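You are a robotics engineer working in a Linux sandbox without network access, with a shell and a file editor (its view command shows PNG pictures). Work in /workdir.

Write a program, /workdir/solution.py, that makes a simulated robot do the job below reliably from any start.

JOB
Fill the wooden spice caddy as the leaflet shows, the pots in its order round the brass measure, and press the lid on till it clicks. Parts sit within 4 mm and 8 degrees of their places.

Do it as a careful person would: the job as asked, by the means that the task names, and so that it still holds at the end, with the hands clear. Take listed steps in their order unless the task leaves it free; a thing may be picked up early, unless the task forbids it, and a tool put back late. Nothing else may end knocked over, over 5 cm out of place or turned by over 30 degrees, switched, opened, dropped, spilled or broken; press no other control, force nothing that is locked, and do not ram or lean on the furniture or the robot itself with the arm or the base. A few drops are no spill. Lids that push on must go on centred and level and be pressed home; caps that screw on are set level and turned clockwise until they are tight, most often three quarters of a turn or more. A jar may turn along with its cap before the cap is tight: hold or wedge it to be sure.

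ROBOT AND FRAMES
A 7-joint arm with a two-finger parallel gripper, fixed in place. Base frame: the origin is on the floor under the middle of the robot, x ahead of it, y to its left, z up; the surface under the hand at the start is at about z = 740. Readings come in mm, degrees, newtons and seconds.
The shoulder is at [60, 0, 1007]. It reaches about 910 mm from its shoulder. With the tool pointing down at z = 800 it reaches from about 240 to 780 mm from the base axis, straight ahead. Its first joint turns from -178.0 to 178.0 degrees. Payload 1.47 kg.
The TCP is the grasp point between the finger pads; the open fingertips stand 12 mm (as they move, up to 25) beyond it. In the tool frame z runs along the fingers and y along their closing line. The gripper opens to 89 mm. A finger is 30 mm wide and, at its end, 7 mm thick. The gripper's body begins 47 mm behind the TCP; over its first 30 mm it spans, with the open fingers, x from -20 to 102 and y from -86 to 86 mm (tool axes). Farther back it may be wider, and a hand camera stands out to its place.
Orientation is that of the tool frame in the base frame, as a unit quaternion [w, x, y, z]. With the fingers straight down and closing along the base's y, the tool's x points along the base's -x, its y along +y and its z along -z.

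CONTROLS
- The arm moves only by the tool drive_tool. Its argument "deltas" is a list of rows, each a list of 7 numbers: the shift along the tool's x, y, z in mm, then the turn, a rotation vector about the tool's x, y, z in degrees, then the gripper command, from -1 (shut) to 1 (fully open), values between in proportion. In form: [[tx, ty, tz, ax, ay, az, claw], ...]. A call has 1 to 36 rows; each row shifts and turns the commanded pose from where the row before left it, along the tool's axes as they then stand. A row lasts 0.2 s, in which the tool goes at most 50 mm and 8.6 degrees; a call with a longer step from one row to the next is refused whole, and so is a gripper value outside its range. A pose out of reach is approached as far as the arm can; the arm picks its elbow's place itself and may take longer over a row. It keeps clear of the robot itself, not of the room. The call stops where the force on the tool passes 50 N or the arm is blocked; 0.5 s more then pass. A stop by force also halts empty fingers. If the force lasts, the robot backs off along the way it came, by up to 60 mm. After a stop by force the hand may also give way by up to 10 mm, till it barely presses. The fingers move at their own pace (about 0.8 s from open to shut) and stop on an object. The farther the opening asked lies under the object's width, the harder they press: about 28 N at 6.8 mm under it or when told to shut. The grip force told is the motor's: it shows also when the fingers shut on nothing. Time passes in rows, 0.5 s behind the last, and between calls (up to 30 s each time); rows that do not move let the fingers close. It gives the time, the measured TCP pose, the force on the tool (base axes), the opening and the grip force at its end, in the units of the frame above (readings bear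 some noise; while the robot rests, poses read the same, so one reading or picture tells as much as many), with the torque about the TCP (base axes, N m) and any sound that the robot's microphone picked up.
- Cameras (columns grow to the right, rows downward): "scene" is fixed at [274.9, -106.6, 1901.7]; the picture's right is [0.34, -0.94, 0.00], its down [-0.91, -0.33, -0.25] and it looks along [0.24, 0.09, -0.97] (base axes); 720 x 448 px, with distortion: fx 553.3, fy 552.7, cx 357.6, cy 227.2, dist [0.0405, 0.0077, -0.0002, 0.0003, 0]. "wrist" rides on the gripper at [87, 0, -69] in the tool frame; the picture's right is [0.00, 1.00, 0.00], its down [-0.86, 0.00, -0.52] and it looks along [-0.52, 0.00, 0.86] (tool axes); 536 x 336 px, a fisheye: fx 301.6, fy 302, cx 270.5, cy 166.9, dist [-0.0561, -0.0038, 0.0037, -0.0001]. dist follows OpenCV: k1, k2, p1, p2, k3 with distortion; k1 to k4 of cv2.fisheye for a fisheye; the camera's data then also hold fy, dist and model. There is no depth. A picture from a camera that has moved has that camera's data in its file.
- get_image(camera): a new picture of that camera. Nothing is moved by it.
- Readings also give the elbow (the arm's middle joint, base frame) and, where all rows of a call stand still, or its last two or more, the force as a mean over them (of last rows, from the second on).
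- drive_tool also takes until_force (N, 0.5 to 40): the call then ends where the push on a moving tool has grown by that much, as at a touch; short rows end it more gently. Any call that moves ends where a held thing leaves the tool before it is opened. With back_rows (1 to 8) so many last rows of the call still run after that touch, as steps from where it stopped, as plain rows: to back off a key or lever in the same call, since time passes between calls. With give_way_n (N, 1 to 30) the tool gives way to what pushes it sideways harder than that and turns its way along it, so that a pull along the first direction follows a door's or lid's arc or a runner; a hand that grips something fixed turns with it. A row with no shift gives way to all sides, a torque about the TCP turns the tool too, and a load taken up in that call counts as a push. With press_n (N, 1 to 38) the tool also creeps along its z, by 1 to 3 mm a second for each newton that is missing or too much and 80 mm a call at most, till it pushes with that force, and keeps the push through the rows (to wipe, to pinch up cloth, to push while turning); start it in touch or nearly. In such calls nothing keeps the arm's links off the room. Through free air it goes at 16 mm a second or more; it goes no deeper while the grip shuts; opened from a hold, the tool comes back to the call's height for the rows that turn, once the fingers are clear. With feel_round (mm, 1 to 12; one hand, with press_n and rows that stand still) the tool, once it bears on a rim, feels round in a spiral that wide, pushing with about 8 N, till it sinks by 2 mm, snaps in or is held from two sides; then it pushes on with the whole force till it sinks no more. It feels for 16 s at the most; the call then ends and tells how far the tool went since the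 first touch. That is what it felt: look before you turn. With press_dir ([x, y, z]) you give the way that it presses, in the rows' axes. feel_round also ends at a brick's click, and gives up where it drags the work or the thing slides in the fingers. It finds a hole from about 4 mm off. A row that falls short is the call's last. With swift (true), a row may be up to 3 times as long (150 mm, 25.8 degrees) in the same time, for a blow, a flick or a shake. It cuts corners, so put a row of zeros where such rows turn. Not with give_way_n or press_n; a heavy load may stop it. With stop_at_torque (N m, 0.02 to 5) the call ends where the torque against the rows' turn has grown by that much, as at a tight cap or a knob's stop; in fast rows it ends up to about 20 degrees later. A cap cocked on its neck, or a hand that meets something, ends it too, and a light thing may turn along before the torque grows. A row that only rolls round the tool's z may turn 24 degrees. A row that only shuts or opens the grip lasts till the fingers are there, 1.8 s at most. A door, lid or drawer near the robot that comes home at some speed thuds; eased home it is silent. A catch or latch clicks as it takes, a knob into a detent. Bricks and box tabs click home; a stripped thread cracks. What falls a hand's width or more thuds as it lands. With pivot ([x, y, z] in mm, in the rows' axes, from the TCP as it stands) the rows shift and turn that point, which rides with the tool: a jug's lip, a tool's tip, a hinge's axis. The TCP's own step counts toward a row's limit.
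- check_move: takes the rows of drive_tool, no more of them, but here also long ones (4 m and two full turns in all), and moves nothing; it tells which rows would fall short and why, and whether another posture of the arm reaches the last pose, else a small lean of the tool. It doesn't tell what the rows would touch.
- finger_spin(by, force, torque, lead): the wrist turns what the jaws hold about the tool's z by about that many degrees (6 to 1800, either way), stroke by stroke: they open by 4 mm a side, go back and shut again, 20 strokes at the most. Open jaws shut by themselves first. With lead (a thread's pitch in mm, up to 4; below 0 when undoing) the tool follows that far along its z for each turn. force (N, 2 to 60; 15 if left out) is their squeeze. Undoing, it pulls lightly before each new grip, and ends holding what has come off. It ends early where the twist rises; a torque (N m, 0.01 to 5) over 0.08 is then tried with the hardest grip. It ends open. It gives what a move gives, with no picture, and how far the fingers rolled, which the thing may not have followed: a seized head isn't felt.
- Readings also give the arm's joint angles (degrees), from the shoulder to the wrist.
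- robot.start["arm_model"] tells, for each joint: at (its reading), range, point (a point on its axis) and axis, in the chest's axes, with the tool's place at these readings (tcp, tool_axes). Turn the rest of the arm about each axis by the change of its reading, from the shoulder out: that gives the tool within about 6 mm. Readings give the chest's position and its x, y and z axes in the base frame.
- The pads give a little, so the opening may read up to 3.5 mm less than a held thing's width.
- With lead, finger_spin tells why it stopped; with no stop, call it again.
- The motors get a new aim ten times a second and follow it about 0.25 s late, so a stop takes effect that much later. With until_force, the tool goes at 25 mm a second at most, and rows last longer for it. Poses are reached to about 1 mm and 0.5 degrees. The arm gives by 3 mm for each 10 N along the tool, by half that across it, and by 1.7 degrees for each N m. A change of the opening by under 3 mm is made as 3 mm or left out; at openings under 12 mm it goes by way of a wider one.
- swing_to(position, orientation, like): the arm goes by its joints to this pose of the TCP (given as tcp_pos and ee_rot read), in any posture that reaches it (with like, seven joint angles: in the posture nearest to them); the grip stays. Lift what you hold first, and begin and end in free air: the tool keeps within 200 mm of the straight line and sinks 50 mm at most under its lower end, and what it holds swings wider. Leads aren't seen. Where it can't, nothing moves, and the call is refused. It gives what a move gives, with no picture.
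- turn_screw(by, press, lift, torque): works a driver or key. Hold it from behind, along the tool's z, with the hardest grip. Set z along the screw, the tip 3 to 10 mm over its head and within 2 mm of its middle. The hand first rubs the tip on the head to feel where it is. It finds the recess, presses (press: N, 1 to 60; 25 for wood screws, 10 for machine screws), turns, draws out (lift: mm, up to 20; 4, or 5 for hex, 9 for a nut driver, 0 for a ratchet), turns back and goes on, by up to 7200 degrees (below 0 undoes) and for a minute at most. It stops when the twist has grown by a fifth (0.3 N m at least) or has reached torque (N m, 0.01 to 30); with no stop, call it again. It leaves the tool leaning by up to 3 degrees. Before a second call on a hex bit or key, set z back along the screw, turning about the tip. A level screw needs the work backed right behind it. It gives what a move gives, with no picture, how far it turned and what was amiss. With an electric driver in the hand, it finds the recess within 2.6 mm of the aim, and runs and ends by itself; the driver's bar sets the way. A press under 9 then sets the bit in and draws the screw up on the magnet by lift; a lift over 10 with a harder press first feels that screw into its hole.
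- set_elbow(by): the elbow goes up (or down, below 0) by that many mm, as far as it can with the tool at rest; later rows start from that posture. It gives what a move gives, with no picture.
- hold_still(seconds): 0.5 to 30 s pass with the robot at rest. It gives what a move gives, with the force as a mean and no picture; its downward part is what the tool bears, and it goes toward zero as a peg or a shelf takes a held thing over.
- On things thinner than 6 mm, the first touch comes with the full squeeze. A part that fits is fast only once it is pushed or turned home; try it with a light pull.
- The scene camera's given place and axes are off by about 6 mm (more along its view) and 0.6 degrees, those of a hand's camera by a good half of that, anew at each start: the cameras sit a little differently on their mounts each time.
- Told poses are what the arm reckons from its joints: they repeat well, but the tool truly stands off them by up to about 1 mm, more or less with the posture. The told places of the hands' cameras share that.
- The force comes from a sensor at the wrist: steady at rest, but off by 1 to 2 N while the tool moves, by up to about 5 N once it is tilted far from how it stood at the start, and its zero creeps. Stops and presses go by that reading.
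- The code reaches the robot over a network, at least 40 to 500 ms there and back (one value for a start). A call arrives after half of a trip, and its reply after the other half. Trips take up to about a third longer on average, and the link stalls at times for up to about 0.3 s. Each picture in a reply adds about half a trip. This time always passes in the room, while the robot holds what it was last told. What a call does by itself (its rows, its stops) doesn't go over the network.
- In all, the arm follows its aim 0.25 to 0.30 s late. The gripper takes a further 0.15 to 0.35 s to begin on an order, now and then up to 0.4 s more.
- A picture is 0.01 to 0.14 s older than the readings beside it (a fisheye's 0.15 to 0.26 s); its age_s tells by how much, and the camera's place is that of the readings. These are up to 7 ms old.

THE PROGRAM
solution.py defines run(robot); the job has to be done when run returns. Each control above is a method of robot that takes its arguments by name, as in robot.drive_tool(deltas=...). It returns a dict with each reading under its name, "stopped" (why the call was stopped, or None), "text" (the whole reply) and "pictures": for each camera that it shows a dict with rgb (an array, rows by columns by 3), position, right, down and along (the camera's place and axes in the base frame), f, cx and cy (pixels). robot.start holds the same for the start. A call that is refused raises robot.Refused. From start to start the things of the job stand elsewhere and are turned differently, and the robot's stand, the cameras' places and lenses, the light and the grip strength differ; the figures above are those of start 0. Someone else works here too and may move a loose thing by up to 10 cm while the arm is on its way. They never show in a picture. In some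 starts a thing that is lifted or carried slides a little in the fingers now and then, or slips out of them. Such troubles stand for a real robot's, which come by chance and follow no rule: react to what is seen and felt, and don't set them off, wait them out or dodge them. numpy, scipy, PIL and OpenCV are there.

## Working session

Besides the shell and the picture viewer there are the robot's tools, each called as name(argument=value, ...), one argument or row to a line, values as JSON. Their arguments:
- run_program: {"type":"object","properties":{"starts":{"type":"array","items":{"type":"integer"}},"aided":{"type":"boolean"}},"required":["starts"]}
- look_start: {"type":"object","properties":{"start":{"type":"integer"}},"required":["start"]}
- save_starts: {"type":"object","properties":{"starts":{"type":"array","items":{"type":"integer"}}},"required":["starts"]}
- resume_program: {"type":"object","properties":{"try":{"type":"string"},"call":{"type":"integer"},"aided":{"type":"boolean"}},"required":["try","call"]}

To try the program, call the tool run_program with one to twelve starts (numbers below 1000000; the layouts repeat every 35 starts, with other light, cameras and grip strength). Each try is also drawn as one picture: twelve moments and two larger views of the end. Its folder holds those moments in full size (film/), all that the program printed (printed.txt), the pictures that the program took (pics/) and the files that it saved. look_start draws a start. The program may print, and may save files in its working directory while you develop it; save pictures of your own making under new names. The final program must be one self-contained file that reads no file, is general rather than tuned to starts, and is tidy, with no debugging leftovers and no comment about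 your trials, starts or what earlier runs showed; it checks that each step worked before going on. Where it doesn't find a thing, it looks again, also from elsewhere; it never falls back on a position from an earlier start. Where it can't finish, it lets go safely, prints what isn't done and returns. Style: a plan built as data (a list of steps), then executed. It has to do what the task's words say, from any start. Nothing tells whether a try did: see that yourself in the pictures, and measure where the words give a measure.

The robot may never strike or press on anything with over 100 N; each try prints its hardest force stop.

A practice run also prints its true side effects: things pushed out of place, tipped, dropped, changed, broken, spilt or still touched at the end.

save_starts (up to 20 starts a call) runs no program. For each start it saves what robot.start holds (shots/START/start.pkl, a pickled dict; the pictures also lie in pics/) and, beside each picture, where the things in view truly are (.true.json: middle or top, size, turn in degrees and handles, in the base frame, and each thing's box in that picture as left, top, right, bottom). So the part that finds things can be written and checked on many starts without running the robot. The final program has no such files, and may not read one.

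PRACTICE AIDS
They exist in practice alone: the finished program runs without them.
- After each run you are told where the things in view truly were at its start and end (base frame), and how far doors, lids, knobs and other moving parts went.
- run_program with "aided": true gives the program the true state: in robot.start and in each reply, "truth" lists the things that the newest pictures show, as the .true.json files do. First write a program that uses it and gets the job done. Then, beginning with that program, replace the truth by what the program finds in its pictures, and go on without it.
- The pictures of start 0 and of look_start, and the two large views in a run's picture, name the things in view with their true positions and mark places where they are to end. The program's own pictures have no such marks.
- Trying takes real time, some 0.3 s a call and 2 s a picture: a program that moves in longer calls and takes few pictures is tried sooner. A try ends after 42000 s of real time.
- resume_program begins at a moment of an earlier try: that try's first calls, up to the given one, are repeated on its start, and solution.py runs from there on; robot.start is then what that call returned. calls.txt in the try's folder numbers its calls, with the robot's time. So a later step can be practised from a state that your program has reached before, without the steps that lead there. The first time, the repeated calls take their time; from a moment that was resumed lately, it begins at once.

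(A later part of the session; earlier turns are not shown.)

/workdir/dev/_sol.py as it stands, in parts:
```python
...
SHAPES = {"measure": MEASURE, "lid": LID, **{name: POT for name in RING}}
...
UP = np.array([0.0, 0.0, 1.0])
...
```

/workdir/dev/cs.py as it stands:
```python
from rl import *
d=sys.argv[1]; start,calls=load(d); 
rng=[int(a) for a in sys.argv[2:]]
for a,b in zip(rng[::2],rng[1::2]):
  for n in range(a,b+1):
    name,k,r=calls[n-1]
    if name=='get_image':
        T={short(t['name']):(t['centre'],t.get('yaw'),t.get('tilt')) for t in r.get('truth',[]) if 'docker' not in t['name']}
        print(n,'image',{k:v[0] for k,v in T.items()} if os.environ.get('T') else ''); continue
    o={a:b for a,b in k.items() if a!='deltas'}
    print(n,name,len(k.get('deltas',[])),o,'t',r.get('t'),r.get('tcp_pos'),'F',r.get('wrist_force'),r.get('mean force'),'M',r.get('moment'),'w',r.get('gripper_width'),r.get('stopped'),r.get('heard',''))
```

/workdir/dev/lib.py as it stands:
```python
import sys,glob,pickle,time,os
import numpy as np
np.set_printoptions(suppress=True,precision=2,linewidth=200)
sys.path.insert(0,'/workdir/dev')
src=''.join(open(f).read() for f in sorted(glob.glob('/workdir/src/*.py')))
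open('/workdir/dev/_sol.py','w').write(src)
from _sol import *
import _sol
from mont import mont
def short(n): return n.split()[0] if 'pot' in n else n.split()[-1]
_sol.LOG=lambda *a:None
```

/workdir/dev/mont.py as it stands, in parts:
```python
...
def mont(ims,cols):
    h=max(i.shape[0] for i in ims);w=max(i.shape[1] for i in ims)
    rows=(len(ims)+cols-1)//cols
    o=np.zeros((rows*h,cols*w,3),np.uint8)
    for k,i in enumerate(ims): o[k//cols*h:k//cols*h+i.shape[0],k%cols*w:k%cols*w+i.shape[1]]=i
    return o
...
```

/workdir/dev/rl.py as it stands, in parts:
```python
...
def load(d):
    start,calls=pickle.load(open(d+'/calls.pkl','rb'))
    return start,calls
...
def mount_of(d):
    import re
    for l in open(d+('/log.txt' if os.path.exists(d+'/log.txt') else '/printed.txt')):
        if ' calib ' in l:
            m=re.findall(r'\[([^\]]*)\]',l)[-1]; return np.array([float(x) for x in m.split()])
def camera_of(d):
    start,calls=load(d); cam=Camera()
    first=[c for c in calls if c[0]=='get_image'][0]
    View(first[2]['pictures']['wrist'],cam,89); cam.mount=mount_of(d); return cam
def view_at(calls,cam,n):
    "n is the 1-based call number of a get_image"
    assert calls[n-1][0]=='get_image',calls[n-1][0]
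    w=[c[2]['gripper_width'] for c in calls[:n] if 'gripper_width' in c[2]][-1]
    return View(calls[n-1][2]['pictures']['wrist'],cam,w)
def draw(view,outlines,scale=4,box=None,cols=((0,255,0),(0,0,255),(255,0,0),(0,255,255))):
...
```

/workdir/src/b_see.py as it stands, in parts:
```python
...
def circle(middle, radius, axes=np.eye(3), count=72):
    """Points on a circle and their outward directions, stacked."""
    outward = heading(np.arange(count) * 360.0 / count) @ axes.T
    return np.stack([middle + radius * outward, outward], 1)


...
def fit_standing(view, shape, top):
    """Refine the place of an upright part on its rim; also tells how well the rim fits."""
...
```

run_program(
  starts=[2,4,5,6,8,12],
  aided=true,
)

```text
start 2: the program ran to its end; ended at 146 s after 82 calls; force stops 0; side effects: none; picture: runs/013_start2/film.png
truly, at the start (base frame, mm): round wooden spice caddy middle [652.0, -1.0, 757.0], turned -93.0 degrees; yellow turmeric pot middle [542.0, 323.0, 761.0], turned -110.0 degrees; red chilli pot middle [479.0, 83.0, 761.0], turned 166.0 degrees; white salt pot middle [727.0, 203.0, 761.0], turned 106.0 degrees; green fennel pot middle [809.0, 248.0, 761.0], turned -162.0 degrees; black mustard pot middle [572.0, 166.0, 761.0], turned 111.0 degrees; beige coriander pot middle [415.0, -1.0, 761.0], turned 98.0 degrees; brown cumin pot middle [645.0, 203.0, 761.0], turned -179.0 degrees; brass measure middle [443.0, -111.0, 760.0], turned 29.0 degrees; wooden window lid middle [594.0, -330.0, 777.0], turned -102.0 degrees
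truly, at the end (base frame, mm): round wooden spice caddy middle [652.0, -1.0, 757.0], turned -93.0 degrees; yellow turmeric pot middle [542.0, 323.0, 761.0], turned -110.0 degrees; red chilli pot middle [479.0, 83.0, 761.0], turned 166.0 degrees; white salt pot middle [727.0, 203.0, 761.0], turned 106.0 degrees; green fennel pot middle [714.0, -35.0, 781.0], turned -134.0 degrees; black mustard pot middle [718.0, 26.0, 781.0], turned 86.0 degrees; beige coriander pot middle [671.0, 68.0, 781.0], turned 105.0 degrees; brown cumin pot middle [645.0, 203.0, 761.0], turned -179.0 degrees; brass measure middle [652.0, -2.0, 780.0], turned 43.0 degrees; wooden window lid middle [594.0, -330.0, 777.0], turned -102.0 degrees; red guide ring middle [730.0, 420.0, 745.0], turned 90.0 degrees; white studded wheel middle [635.0, 430.0, 747.0], turned 141.0 degrees; spice caddy leaflet middle [884.0, -50.0, 873.0], turned -90.0 degrees; blue guide ring middle [545.0, 430.0, 745.0], turned -134.0 degrees; beech handle middle [715.0, 515.0, 776.0], turned 90.0 degrees; black spacer middle [640.0, 520.0, 745.0], turned 158.0 degrees
seat ['white'] the white is not where it was seen
seat ['white'] the white is not where it was seen
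seat ['white'] the white is not where it was seen

start 4: the program ran to its end; ended at 313 s after 179 calls; force stops 0; side effects: none; picture: runs/013_start4/film.png
truly, at the start (base frame, mm): round wooden spice caddy middle [675.0, 20.0, 757.0], turned -90.0 degrees; yellow turmeric pot middle [641.0, 355.0, 761.0], turned -59.0 degrees; red chilli pot middle [446.0, 283.0, 761.0], turned -36.0 degrees; white salt pot middle [823.0, 259.0, 761.0], turned -96.0 degrees; green fennel pot middle [734.0, 176.0, 761.0], turned 6.0 degrees; black mustard pot middle [514.0, 90.0, 761.0], turned -23.0 degrees; beige coriander pot middle [570.0, 223.0, 761.0], turned -178.0 degrees; brown cumin pot middle [731.0, 333.0, 761.0], turned -26.0 degrees; brass measure middle [528.0, -18.0, 760.0], turned -26.0 degrees; wooden window lid middle [601.0, -248.0, 777.0], turned -71.0 degrees
truly, at the end (base frame, mm): round wooden spice caddy middle [675.0, 20.0, 757.0], turned -90.0 degrees; yellow turmeric pot middle [603.0, 19.0, 781.0], turned -168.0 degrees; red chilli pot middle [630.0, -36.0, 781.0], turned -76.0 degrees; white salt pot middle [692.0, -50.0, 781.0], turned -111.0 degrees; green fennel pot middle [740.0, -12.0, 781.0], turned -60.0 degrees; black mustard pot middle [741.0, 51.0, 781.0], turned -40.0 degrees; beige coriander pot middle [691.0, 89.0, 781.0], turned 167.0 degrees; brown cumin pot middle [629.0, 76.0, 781.0], turned -44.0 degrees; brass measure middle [674.0, 19.0, 780.0], turned -22.0 degrees; wooden window lid middle [675.0, 20.0, 804.0], turned -45.0 degrees; spice caddy leaflet middle [915.0, -72.0, 873.0], turned -88.0 degrees

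start 5: the program ran to its end; ended at 310 s after 177 calls; force stops 0; side effects: none; picture: runs/013_start5/film.png
truly, at the start (base frame, mm): round wooden spice caddy middle [694.0, 7.0, 757.0], turned -84.0 degrees; yellow turmeric pot middle [610.0, 182.0, 761.0], turned 164.0 degrees; red chilli pot middle [504.0, 153.0, 761.0], turned 175.0 degrees; white salt pot middle [825.0, 283.0, 761.0], turned -118.0 degrees; green fennel pot middle [719.0, 230.0, 761.0], turned 7.0 degrees; black mustard pot middle [473.0, -72.0, 761.0], turned 71.0 degrees; beige coriander pot middle [658.0, 338.0, 761.0], turned 4.0 degrees; brown cumin pot middle [593.0, 257.0, 761.0], turned 157.0 degrees; brass measure middle [469.0, -179.0, 760.0], turned -49.0 degrees; wooden window lid middle [692.0, -287.0, 777.0], turned 89.0 degrees
truly, at the end (base frame, mm): round wooden spice caddy middle [694.0, 7.0, 757.0], turned -84.0 degrees; yellow turmeric pot middle [622.0, 0.0, 781.0], turned 76.0 degrees; red chilli pot middle [654.0, -54.0, 781.0], turned 150.0 degrees; white salt pot middle [716.0, -62.0, 781.0], turned -133.0 degrees; green fennel pot middle [762.0, -19.0, 781.0], turned -63.0 degrees; black mustard pot middle [755.0, 44.0, 781.0], turned 85.0 degrees; beige coriander pot middle [702.0, 78.0, 781.0], turned -18.0 degrees; brown cumin pot middle [642.0, 58.0, 781.0], turned 116.0 degrees; brass measure middle [694.0, 6.0, 780.0], turned -26.0 degrees; wooden window lid middle [694.0, 7.0, 804.0], turned 114.0 degrees; spice caddy leaflet middle [934.0, 0.0, 873.0], turned -90.0 degrees

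start 6: the program ran to its end; ended at 297 s after 175 calls; force stops 0; side effects: none; picture: runs/013_start6/film.png
truly, at the start (base frame, mm): round wooden spice caddy middle [675.0, 70.0, 757.0], turned -90.0 degrees; yellow turmeric pot middle [580.0, 323.0, 761.0], turned 2.0 degrees; red chilli pot middle [534.0, 231.0, 761.0], turned -148.0 degrees; white salt pot middle [665.0, 357.0, 761.0], turned -153.0 degrees; green fennel pot middle [699.0, 245.0, 761.0], turned 43.0 degrees; black mustard pot middle [459.0, 76.0, 761.0], turned 14.0 degrees; beige coriander pot middle [489.0, 406.0, 761.0], turned 20.0 degrees; brown cumin pot middle [823.0, 346.0, 761.0], turned 169.0 degrees; brass measure middle [499.0, -7.0, 760.0], turned -173.0 degrees; wooden window lid middle [613.0, -218.0, 777.0], turned -175.0 degrees
truly, at the end (base frame, mm): round wooden spice caddy middle [675.0, 70.0, 757.0], turned -90.0 degrees; yellow turmeric pot middle [603.0, 71.0, 781.0], turned 48.0 degrees; red chilli pot middle [631.0, 14.0, 781.0], turned -173.0 degrees; white salt pot middle [691.0, -1.0, 781.0], turned 177.0 degrees; green fennel pot middle [739.0, 40.0, 781.0], turned 77.0 degrees; black mustard pot middle [741.0, 101.0, 781.0], turned 2.0 degrees; beige coriander pot middle [692.0, 140.0, 781.0], turned 20.0 degrees; brown cumin pot middle [631.0, 126.0, 781.0], turned 157.0 degrees; brass measure middle [674.0, 70.0, 780.0], turned -167.0 degrees; wooden window lid middle [675.0, 70.0, 804.0], turned -147.0 degrees; spice caddy leaflet middle [928.0, 32.0, 873.0], turned -90.0 degrees

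start 8: the program ran to its end; ended at 116 s after 53 calls; force stops 0; side effects: none; picture: runs/013_start8/film.png
truly, at the start (base frame, mm): round wooden spice caddy middle [639.0, 8.0, 757.0], turned -100.0 degrees; yellow turmeric pot middle [619.0, 204.0, 761.0], turned -126.0 degrees; red chilli pot middle [469.0, 327.0, 761.0], turned 150.0 degrees; white salt pot middle [742.0, 339.0, 761.0], turned -12.0 degrees; green fennel pot middle [709.0, 216.0, 761.0], turned -21.0 degrees; black mustard pot middle [476.0, 189.0, 761.0], turned 87.0 degrees; beige coriander pot middle [412.0, -48.0, 761.0], turned -159.0 degrees; brown cumin pot middle [391.0, 43.0, 761.0], turned 113.0 degrees; brass measure middle [370.0, 119.0, 760.0], turned 64.0 degrees; wooden window lid middle [568.0, -334.0, 777.0], turned -3.0 degrees
truly, at the end (base frame, mm): round wooden spice caddy middle [639.0, 8.0, 757.0], turned -100.0 degrees; yellow turmeric pot middle [619.0, 204.0, 761.0], turned -126.0 degrees; red chilli pot middle [469.0, 327.0, 761.0], turned 150.0 degrees; white salt pot middle [742.0, 339.0, 761.0], turned -12.0 degrees; green fennel pot middle [709.0, 216.0, 761.0], turned -21.0 degrees; black mustard pot middle [472.0, 198.0, 761.0], turned 88.0 degrees; beige coriander pot middle [668.0, 74.0, 781.0], turned -144.0 degrees; brown cumin pot middle [391.0, 43.0, 761.0], turned 113.0 degrees; brass measure middle [640.0, 7.0, 780.0], turned 42.0 degrees; wooden window lid middle [568.0, -334.0, 777.0], turned -3.0 degrees; blue guide ring middle [545.0, 480.0, 745.0], turned -134.0 degrees; white studded wheel middle [635.0, 480.0, 747.0], turned 141.0 degrees; red guide ring middle [730.0, 470.0, 745.0], turned 90.0 degrees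; white studded wheel middle [555.0, 570.0, 747.0], turned 107.0 degrees; black spacer middle [640.0, 570.0, 745.0], turned 158.0 degrees; spice caddy leaflet middle [884.0, 0.0, 873.0], turned -90.0 degrees
seat ['black'] a move was stopped (stopped in row 6: the held thing left the tool; the commanded pose is now the measured one)

start 12: the program ran to its end; ended at 355 s after 180 calls; force stops 0; side effects: none; picture: runs/013_start12/film.png
truly, at the start (base frame, mm): round wooden spice caddy middle [609.0, -13.0, 757.0], turned -89.0 degrees; yellow turmeric pot middle [642.0, 315.0, 761.0], turned 47.0 degrees; red chilli pot middle [529.0, 178.0, 761.0], turned 12.0 degrees; white salt pot middle [515.0, 308.0, 761.0], turned -93.0 degrees; green fennel pot middle [830.0, 281.0, 761.0], turned -163.0 degrees; black mustard pot middle [397.0, 87.0, 761.0], turned -136.0 degrees; beige coriander pot middle [599.0, 152.0, 761.0], turned 96.0 degrees; brown cumin pot middle [665.0, 233.0, 761.0], turned 152.0 degrees; brass measure middle [440.0, -150.0, 760.0], turned 50.0 degrees; wooden window lid middle [653.0, -315.0, 777.0], turned 85.0 degrees; blue guide ring middle [545.0, 430.0, 745.0], turned -134.0 degrees; white studded wheel middle [555.0, 520.0, 747.0], turned 107.0 degrees; white studded wheel middle [635.0, 430.0, 747.0], turned 141.0 degrees; black spacer middle [640.0, 520.0, 745.0], turned 158.0 degrees; docker axle middle [605.0, 630.0, 848.0], turned -90.0 degrees; red guide ring middle [730.0, 420.0, 745.0], turned 90.0 degrees
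truly, at the end (base frame, mm): round wooden spice caddy middle [609.0, -13.0, 757.0], turned -89.0 degrees; yellow turmeric pot middle [537.0, -15.0, 781.0], turned -63.0 degrees; red chilli pot middle [566.0, -70.0, 781.0], turned -16.0 degrees; white salt pot middle [626.0, -84.0, 781.0], turned -126.0 degrees; green fennel pot middle [673.0, -42.0, 781.0], turned 123.0 degrees; black mustard pot middle [674.0, 20.0, 781.0], turned -148.0 degrees; beige coriander pot middle [625.0, 57.0, 781.0], turned 86.0 degrees; brown cumin pot middle [564.0, 42.0, 781.0], turned 137.0 degrees; brass measure middle [609.0, -13.0, 780.0], turned 71.0 degrees; wooden window lid middle [609.0, -13.0, 804.0], turned 111.0 degrees; spice caddy leaflet middle [884.0, -50.0, 873.0], turned -90.0 degrees
```

```bash
cd /workdir; for s in 2 8; do echo == $s; tail -14 runs/013_start$s/log.txt | cut -c1-220; done; for s in 4 5 6 12; do echo == $s; grep -E "insert|eased|felt|HEARD|STOP|SETB|press|touch|shift|held" runs/013_start$s/log.txt | cut -c1-170; done
```

```text
== 2
#67 gripped green [808.83 245.41 781.96] [808.38 245.01 781.68] 0.38 ([807.88 244.61 780.93] 1.22 0.43)
#70 held green [-0.77 -0.86 -1.53] -0.80 0.66
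#70 hover [-0.03  0.74 -0.32] 0.12 0.78
#72 insert green True [-0.73 -0.05  0.19]
#76 after ([713.98 -37.24 802.83] -1.59 0.53) [714.5  -36.35 801.23]
#76 grasp white (0.00 9.00 16.87 3.13)
#78 spot white None
#78 SETBACK seat (white) the white is not where it was seen
#78 grasp white (0.00 9.00 16.87 3.13)
#80 spot white None
#80 SETBACK seat (white) the white is not where it was seen
#80 grasp white (0.00 9.00 16.87 3.13)
#82 spot white None
#82 SETBACK seat (white) the white is not where it was seen
== 8
#27 insert measure True [-0.18 -0.54  1.  ]
#31 after ([638.47   6.91 798.54] -4.14 0.80) [638.46   7.86 799.02]
#31 grasp beige (0.00 9.00 -7.72 6.93)
#33 spot beige [413. -48. 782.] [411.06 -47.54 781.7 ] 0.58
#37 gripped beige [411.06 -47.54 781.7 ] [410.34 -47.97 782.  ] 0.42 ([408.87 -47.85 780.77] -1.85 0.51)
#40 held beige [-1.   -0.18 -0.94] -1.34 0.51
#40 hover [-0.02  0.25  0.05] -0.01 0.88
#42 insert beige True [-0.7  -0.38  0.4 ]
#46 after ([666.09  73.87 798.47] -2.93 0.77) [666.71  74.   801.06]
#46 grasp black (0.00 9.00 24.55 -7.60)
#48 spot black [477. 189. 782.] [477.47 188.77 781.87] 0.43
#52 gripped black [477.47 188.77 781.87] [476.41 186.88 782.27] 0.49 ([477.78 188.43 782.57] 4.25 0.43)
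#53 STOP stopped in row 6: the held thing left the tool; the commanded pose is now the measured one
#53 SETBACK seat (black) a move was stopped (stopped in row 6: the held thing left the tool; the commanded pose is now the measured one)
== 4
#25 held measure [1.19 0.11 1.63] -0.97 0.62
#27 insert measure True [-0.07 -0.47  0.26]
#40 held beige [-0.01 -0.99  1.39] -0.71 0.48
#42 insert beige True [ 0.38 -0.1  -0.84]
#55 held black [-1.39  0.17 -1.24] -0.97 0.49
#57 insert black True [ 0.22  0.21 -0.  ]
#70 held green [-0.96  1.35 -1.38] -1.75 0.50
#72 insert green True [0.26 0.17 0.43]
#76 shift white [684. 214. 782.] (25.00 9.00 18.84 18.93)
#98 held white [-1.57 -0.   -1.36] -2.42 0.54
#100 insert white True [-0.79 -0.71 14.86]
#101 eased [ 1.71 -0.71 13.46]
#102 eased [ 2.41 -0.41 12.96]
#103 STOP stopped in row 3: it sank and bears again, or is held from two sides; the commanded pose is now the measured one
#103 felt [ 6.11 -0.31  2.16] t: 181.6
ee_rot: [- stopped in row 3: it sank and bears again, or is held from two sides; the commanded pose is now the measured one
#117 held brown [-1.07 -0.3  -0.78] -3.90 0.44
#119 insert brown True [1.16 0.54 1.26]
#132 held red [-1.34  0.21 -1.03] -1.07 0.48
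#134 insert red True [1.38 0.56 0.69]
#147 held yellow [-0.5   1.98 -1.87] 0.00 0.49
#149 insert yellow True [0.25 0.35 0.41]
#162 held lid [ 0.85 -0.51 -0.25] -0.07 0.88
#164 insert lid True [1.17 1.05 1.74]
#171 HEARD snap
#171 touch [ 0.26 -0.05  0.75]
#172 press 10 [ 0.36 -0.15  0.65] (-2.90 0.00 9.90) None (0.00 1.00 0.01 0.00)
#173 press 20 [ 0.36 -0.15  0.65] (-2.20 0.40 19.10) None (0.00 1.00 0.01 0.00)
#174 press 30 [ 0.26 -0.05  0.65] (-2.40 -0.30 29.60) None (0.00 1.00 0.01 0.00)
#175 press 38 [ 0.26 -0.25  0.55] (-1.00 0.50 37.30) None (-0.00 1.00 0.01 0.00)
== 5
#25 held measure [1.15 0.23 1.36] -0.84 0.65
#27 insert measure True [ 0.88 -0.97  0.45]
#40 held beige [ 0.24 -0.25  1.18] -1.17 0.55
#42 insert beige True [ 0.44 -0.44 -0.86]
#55 held black [-0.54 -0.27 -0.38] -1.17 0.51
#57 insert black True [-0.17 -0.42  0.07]
#70 held green [-0.53  0.86 -0.74] -1.39 0.52
#72 insert green True [0.99 0.08 0.72]
#76 shift white [610. 362. 782.] (30.00 9.00 20.39 33.35)
#98 held white [3.25 0.08 2.68] 3.77 0.47
#100 insert white True [0.6  0.08 0.09]
#113 held brown [-3.01 -0.39 -0.32] -1.18 0.50
#115 insert brown True [ 0.86 -0.52  0.43]
#128 held red [-1.3   0.21 -0.87] -0.94 0.50
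#130 insert red True [ 0.65 -0.04  0.73]
#143 held yellow [-1.14  2.03 -2.15] -2.17 0.52
#145 insert yellow True [ 1.03 -0.85 13.68]
#146 eased [ 2.03 -2.95  0.78]
#160 held lid [ 0.64 -0.25 -0.17] -0.59 0.88
#162 insert lid True [1.04 0.4  1.2 ]
#169 HEARD snap
#169 touch [0.29 0.78 2.08]
#170 press 10 [0.29 0.88 2.08] (-1.10 0.60 8.90) None (0.00 1.00 0.00 0.00)
#171 press 20 [0.29 0.78 2.08] (-2.50 0.10 19.50) None (0.00 1.00 0.01 0.00)
#172 press 30 [0.19 0.78 1.98] (-2.30 0.20 29.80) None (0.00 1.00 0.00 0.00)
#173 press 38 [0.19 0.88 1.98] (-1.30 0.30 38.50) None (0.00 1.00 0.00 0.00)
== 6
#25 held measure [1.99 0.98 2.14] -1.17 0.73
#27 insert measure True [ 0.4  -0.32 -0.67]
#40 held beige [ 0.98 -0.26  1.74] -1.34 0.59
#42 insert beige True [ 0.75 -0.68 -1.44]
#55 held black [-0.04  0.35  0.66] -1.44 0.56
#57 insert black False [ 0.63 -0.45 -1.14]
#70 held green [1.69 2.74 2.41] -3.06 0.51
#72 insert green True [ 0.52 -0.33 -0.49]
#85 held white [-4.04 -0.59 -2.18] -3.48 0.39
#87 insert white True [ 0.14  0.12 -0.15]
#91 shift brown [656. 256. 782.] (35.00 9.00 24.30 23.24)
#113 held brown [ 0.35 -0.57  1.1 ] -1.24 0.55
#115 insert brown True [ 0.32 -0.21 -1.33]
#128 held red [ 0.53 -0.24  1.03] -1.32 0.50
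#130 insert red True [ 0.25 -0.18 -0.73]
#143 held yellow [0.23 1.32 0.51] 1.61 0.62
#145 insert yellow True [ 0.32 -0.83 -0.79]
#158 held lid [ 0.85 -0.45 -0.27] -0.67 0.88
#160 insert lid True [0.84 0.17 1.04]
#167 HEARD snap
#167 touch [ 0.51 -0.05  0.77]
#168 press 10 [ 0.51 -0.05  0.77] (-3.00 0.30 9.70) None (0.00 1.00 0.06 0.00)
#169 press 20 [ 0.61 -0.05  0.67] (-3.70 -0.30 20.60) None (0.00 1.00 0.06 0.00)
#170 press 30 [0.51 0.05 0.67] (-3.40 -0.20 31.00) None (0.00 1.00 0.06 0.00)
#171 press 38 [ 0.61 -0.05  0.67] (-2.50 0.20 38.60) None (0.00 1.00 0.06 0.00)
== 12
#25 held measure [1.1  0.35 1.47] -1.79 0.66
#27 insert measure True [-0.09 -0.    0.18]
#40 held beige [ 2.9  -0.02  2.2 ] 4.03 0.47
#42 insert beige True [ 0.08  0.19 -0.52]
#55 held black [-0.37  0.4   0.32] -1.44 0.52
#57 insert black True [-0.24 -0.7  10.64]
#58 eased [-0.34 -0.8   0.04]
#63 shift green [704. 144. 782.] (30.00 9.00 20.11 12.60)
#85 held green [-0.17  1.28 -0.29] -1.80 0.57
#87 insert green True [ 0.08  0.1  10.64]
#88 eased [-1.82  0.4   0.34]
#102 held white [ 0.74 -0.87  0.7 ] 3.39 0.48
#104 insert white True [ 0.85 -0.4   0.11]
#117 held brown [ 0.09 -0.74  1.06] -1.41 0.51
#119 insert brown True [-0.2  -0.62 -0.81]
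#132 held red [-0.48  0.65  0.34] -1.45 0.51
#134 insert red True [-0.41 -0.38 -0.48]
#148 held yellow [-0.35  1.97 -1.18] -0.64 0.46
#150 insert yellow True [-0.08 -0.25  0.43]
#163 held lid [ 0.97  0.31 -0.21] -0.36 0.88
#165 insert lid True [ 0.18 -0.27  1.39]
#172 HEARD snap
#172 touch [-0.02 -0.15  0.52]
#173 press 10 [-0.22 -0.15  0.52] (-0.10 0.90 8.80) None (-0.00 1.00 -0.01 0.00)
#174 press 20 [-0.12 -0.05  0.42] (-2.90 0.20 20.00) None (0.00 1.00 -0.01 0.00)
#175 press 30 [-0.12 -0.15  0.42] (-3.80 0.50 30.90) None (-0.00 1.00 -0.01 0.00)
#176 press 38 [-0.22 -0.15  0.32] (-2.00 0.00 38.30) None (-0.00 1.00 -0.01 0.00)
```

```bash
cd /workdir; sed -n '/shift white/,/after/p' runs/013_start4/log.txt | cut -c1-200; T=1 python3 dev/cs.py runs/013_start8 49 53 | cut -c1-400; cat > dev/pv.py <<'EOF'
from rl import *
# pv.py out cols scale run:call run:call ...
ims=[]; cache={}
for a in sys.argv[4:]:
    d,ns=a.split(':'); d=glob.glob('/workdir/runs/'+d)[0]
    if d not in cache: cache[d]=load(d)
    for n in ns.split(','):
        r=cache[d][1][int(n)-1][2]; im=list(r['pictures'].values())[0]['rgb'][...,::-1].copy()
        im=cv2.resize(im,None,fx=float(sys.argv[3]),fy=float(sys.argv[3]),interpolation=cv2.INTER_CUBIC)
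        cv2.putText(im,d.split('/')[-1]+':'+n,(5,18),0,0.55,(0,255,255),1); ims.append(im)
cv2.imwrite(sys.argv[1],mont(ims,int(sys.argv[2])))
EOF
python3 dev/pv.py viz/a.png 3 1.1 013_start2:78 013_start4:91,95,98 013_start8:48,52
```

```text
#76 shift white [684. 214. 782.] (25.00 9.00 18.84 18.93)
#78 spot white [822. 260. 782.] [822.2  259.39 781.9 ] 0.63
#82 gripped white [822.2  259.39 781.9 ] [821.61 257.84 781.46] 0.36 ([823.92 259.02 785.14] 1.55 0.43)
#89 grasp white (0.00 9.00 18.93 5.45)
#91 spot white [685. 215. 782.] [684.55 214.6  782.24] 0.63
#95 gripped white [684.55 214.6  782.24] [687.   214.78 782.76] 0.51 ([685.43 214.33 781.31] -2.31 0.56)
#98 held white [-1.57 -0.   -1.36] -2.42 0.54
#98 hover [-0.38  0.71 -0.3 ] 0.03 0.86
#100 insert white True [-0.79 -0.71 14.86]
#101 eased [ 1.71 -0.71 13.46]
#102 eased [ 2.41 -0.41 12.96]
#103 STOP stopped in row 3: it sank and bears again, or is held from two sides; the commanded pose is now the measured one
#103 felt [ 6.11 -0.31  2.16] t: 181.6
tcp_pos: [692.2, -50.0, 808.4]
ee_rot: [- stopped in row 3: it sank and bears again, or is held from two sides; the commanded pose is now the measured one
#108 after ([690.94 -50.01 801.18] 0.90 0.74) [690.61 -49.5  801.4 ]
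49 drive_tool 2 {} t 106.3 [476.8, 188.4, 831.8] F [0.1, 0.0, -0.2] None M [0.01, 0.02, 0.01] w 61.5 None 
50 drive_tool 16 {'until_force': 6} t 110.5 [477.1, 188.4, 787.4] F [0.0, 0.0, -0.2] None M [0.01, 0.01, 0.01] w 61.5 None 
51 drive_tool 1 {} t 112.7 [477.0, 188.3, 787.5] F [0.0, -0.3, -0.1] [-0.14, -0.04, -0.07] M [0.03, 0.01, 0.01] w 45.3 None 
52 image {'caddy': [639.0, 8.0, 757.0], 'yellow': [619.0, 204.0, 761.0], 'red': [469.0, 327.0, 761.0], 'white': [742.0, 339.0, 761.0], 'green': [709.0, 216.0, 761.0], 'black': [477.0, 188.0, 761.0], 'beige': [668.0, 74.0, 781.0], 'brown': [391.0, 43.0, 761.0], 'measure': [640.0, 7.0, 780.0], 'lid': [568.0, -334.0, 777.0], 'ring': [730.0, 470.0, 745.0], 'wheel': [555.0, 570.0, 747.0], 'spacer': [64
53 drive_tool 7 {} t 115.4 [477.4, 188.4, 859.2] F [-0.2, 0.3, -0.2] None M [-0.04, -0.03, 0.01] w 29.7 stopped in row 6: the held thing left the tool; the commanded pose is now the measured one 
```

View /workdir/viz/a.png

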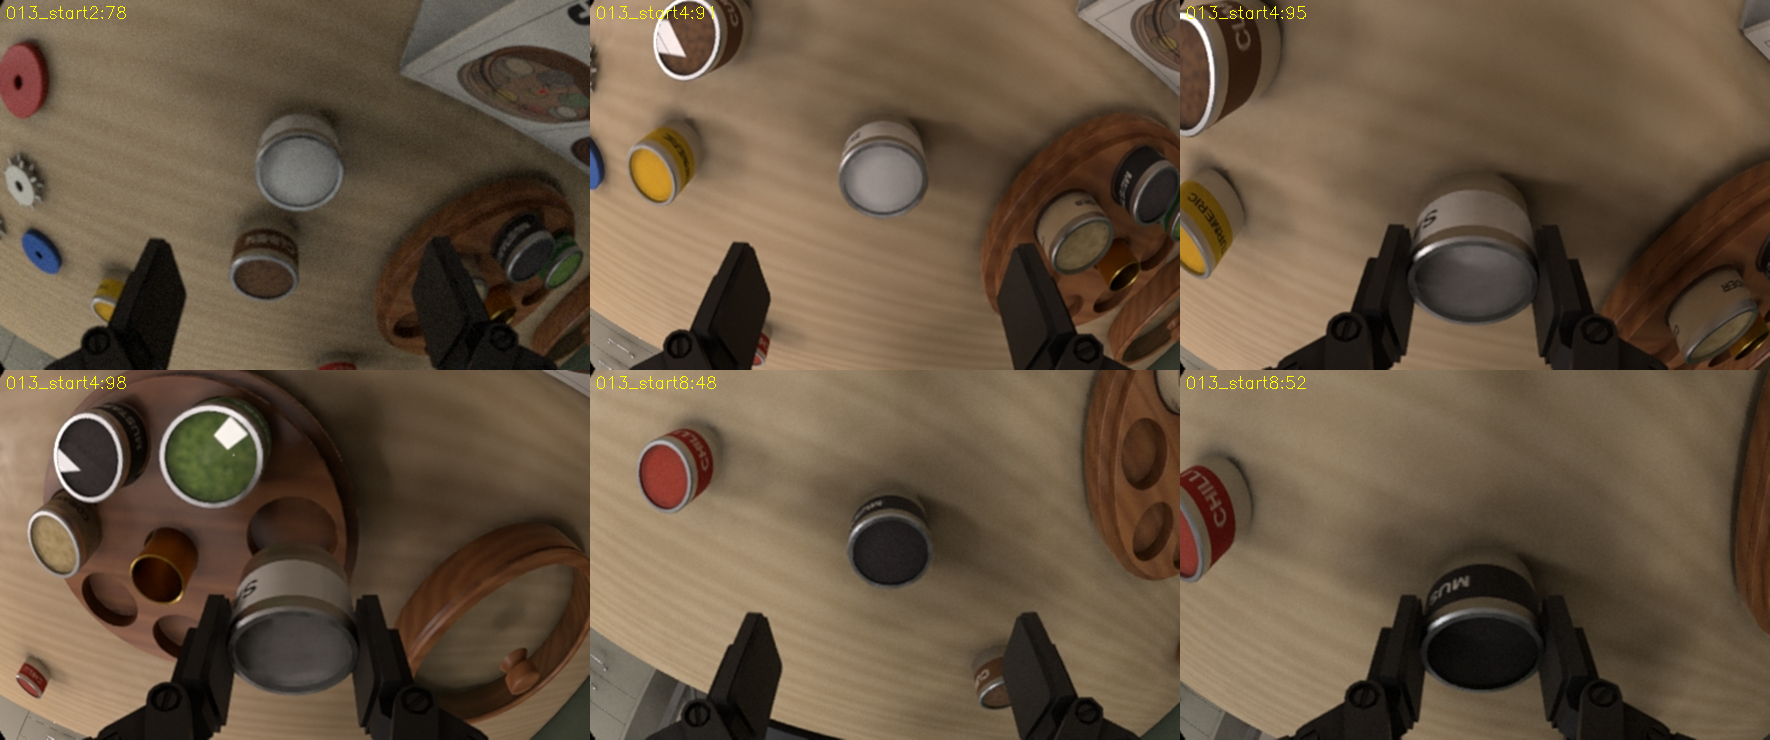

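```bash
cd /workdir; cat > dev/ds.py <<'EOF'
from rl import *
import re
def items(pattern):
    "yields dict(run,kind,name,n,view,truth top,tilt,caddy truth)"
    for d in sorted(glob.glob('/workdir/runs/'+pattern)):
        start,calls=load(d); cam=camera_of(d)
        log=open(d+('/log.txt' if os.path.exists(d+'/log.txt') else '/printed.txt')).read().splitlines()
        cz=[float(re.findall(r'\[([^\]]*)\]',l)[0].replace(',',' ').split()[2]) for l in log if ' calib ' in l][0]
        last=None
        for l in log:
            m=re.match(r'#(\d+) (spot|gripped|held|after) (\w*)',l)
            if not m: continue
            n,kind,name=int(m[1]),m[2],m[3] or last; last=name
            if calls[n-1][0]!='get_image': continue
            T={short(t['name']):t for t in calls[n-1][2].get('truth',[]) if 'docker' not in t['name']}
            if name not in T: continue
            t=T[name]
            yield dict(run=d.split('/')[-1],kind=kind,name=name,n=n,view=view_at(calls,cam,n),top=np.array(t['centre'])+SHAPES[name].height/2*UP,tilt=t['tilt'],T=T,dz=cz-774)
EOF
cat > dev/t12.py <<'EOF'
from ds import *
I=[i for i in items('013_start[45]') if i['kind']=='gripped' and i['name'] in('red','green','yellow','measure')]
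ims=[]
for i in I[:8]:
    v=i['view']; sh=SHAPES[i['name']]; top=i['top']+i['dz']*UP
    f,s=fit_standing(v,sh,top)
    ims.append(draw(v,[np.concatenate([circle(f-d*UP,sh.radius,count=24) for d in (0,10,20,30,sh.height)])],3.3,240))
cv2.imwrite('viz/a.png',mont(ims,4))
EOF
python3 dev/t12.py
```

```text
(no output)
```

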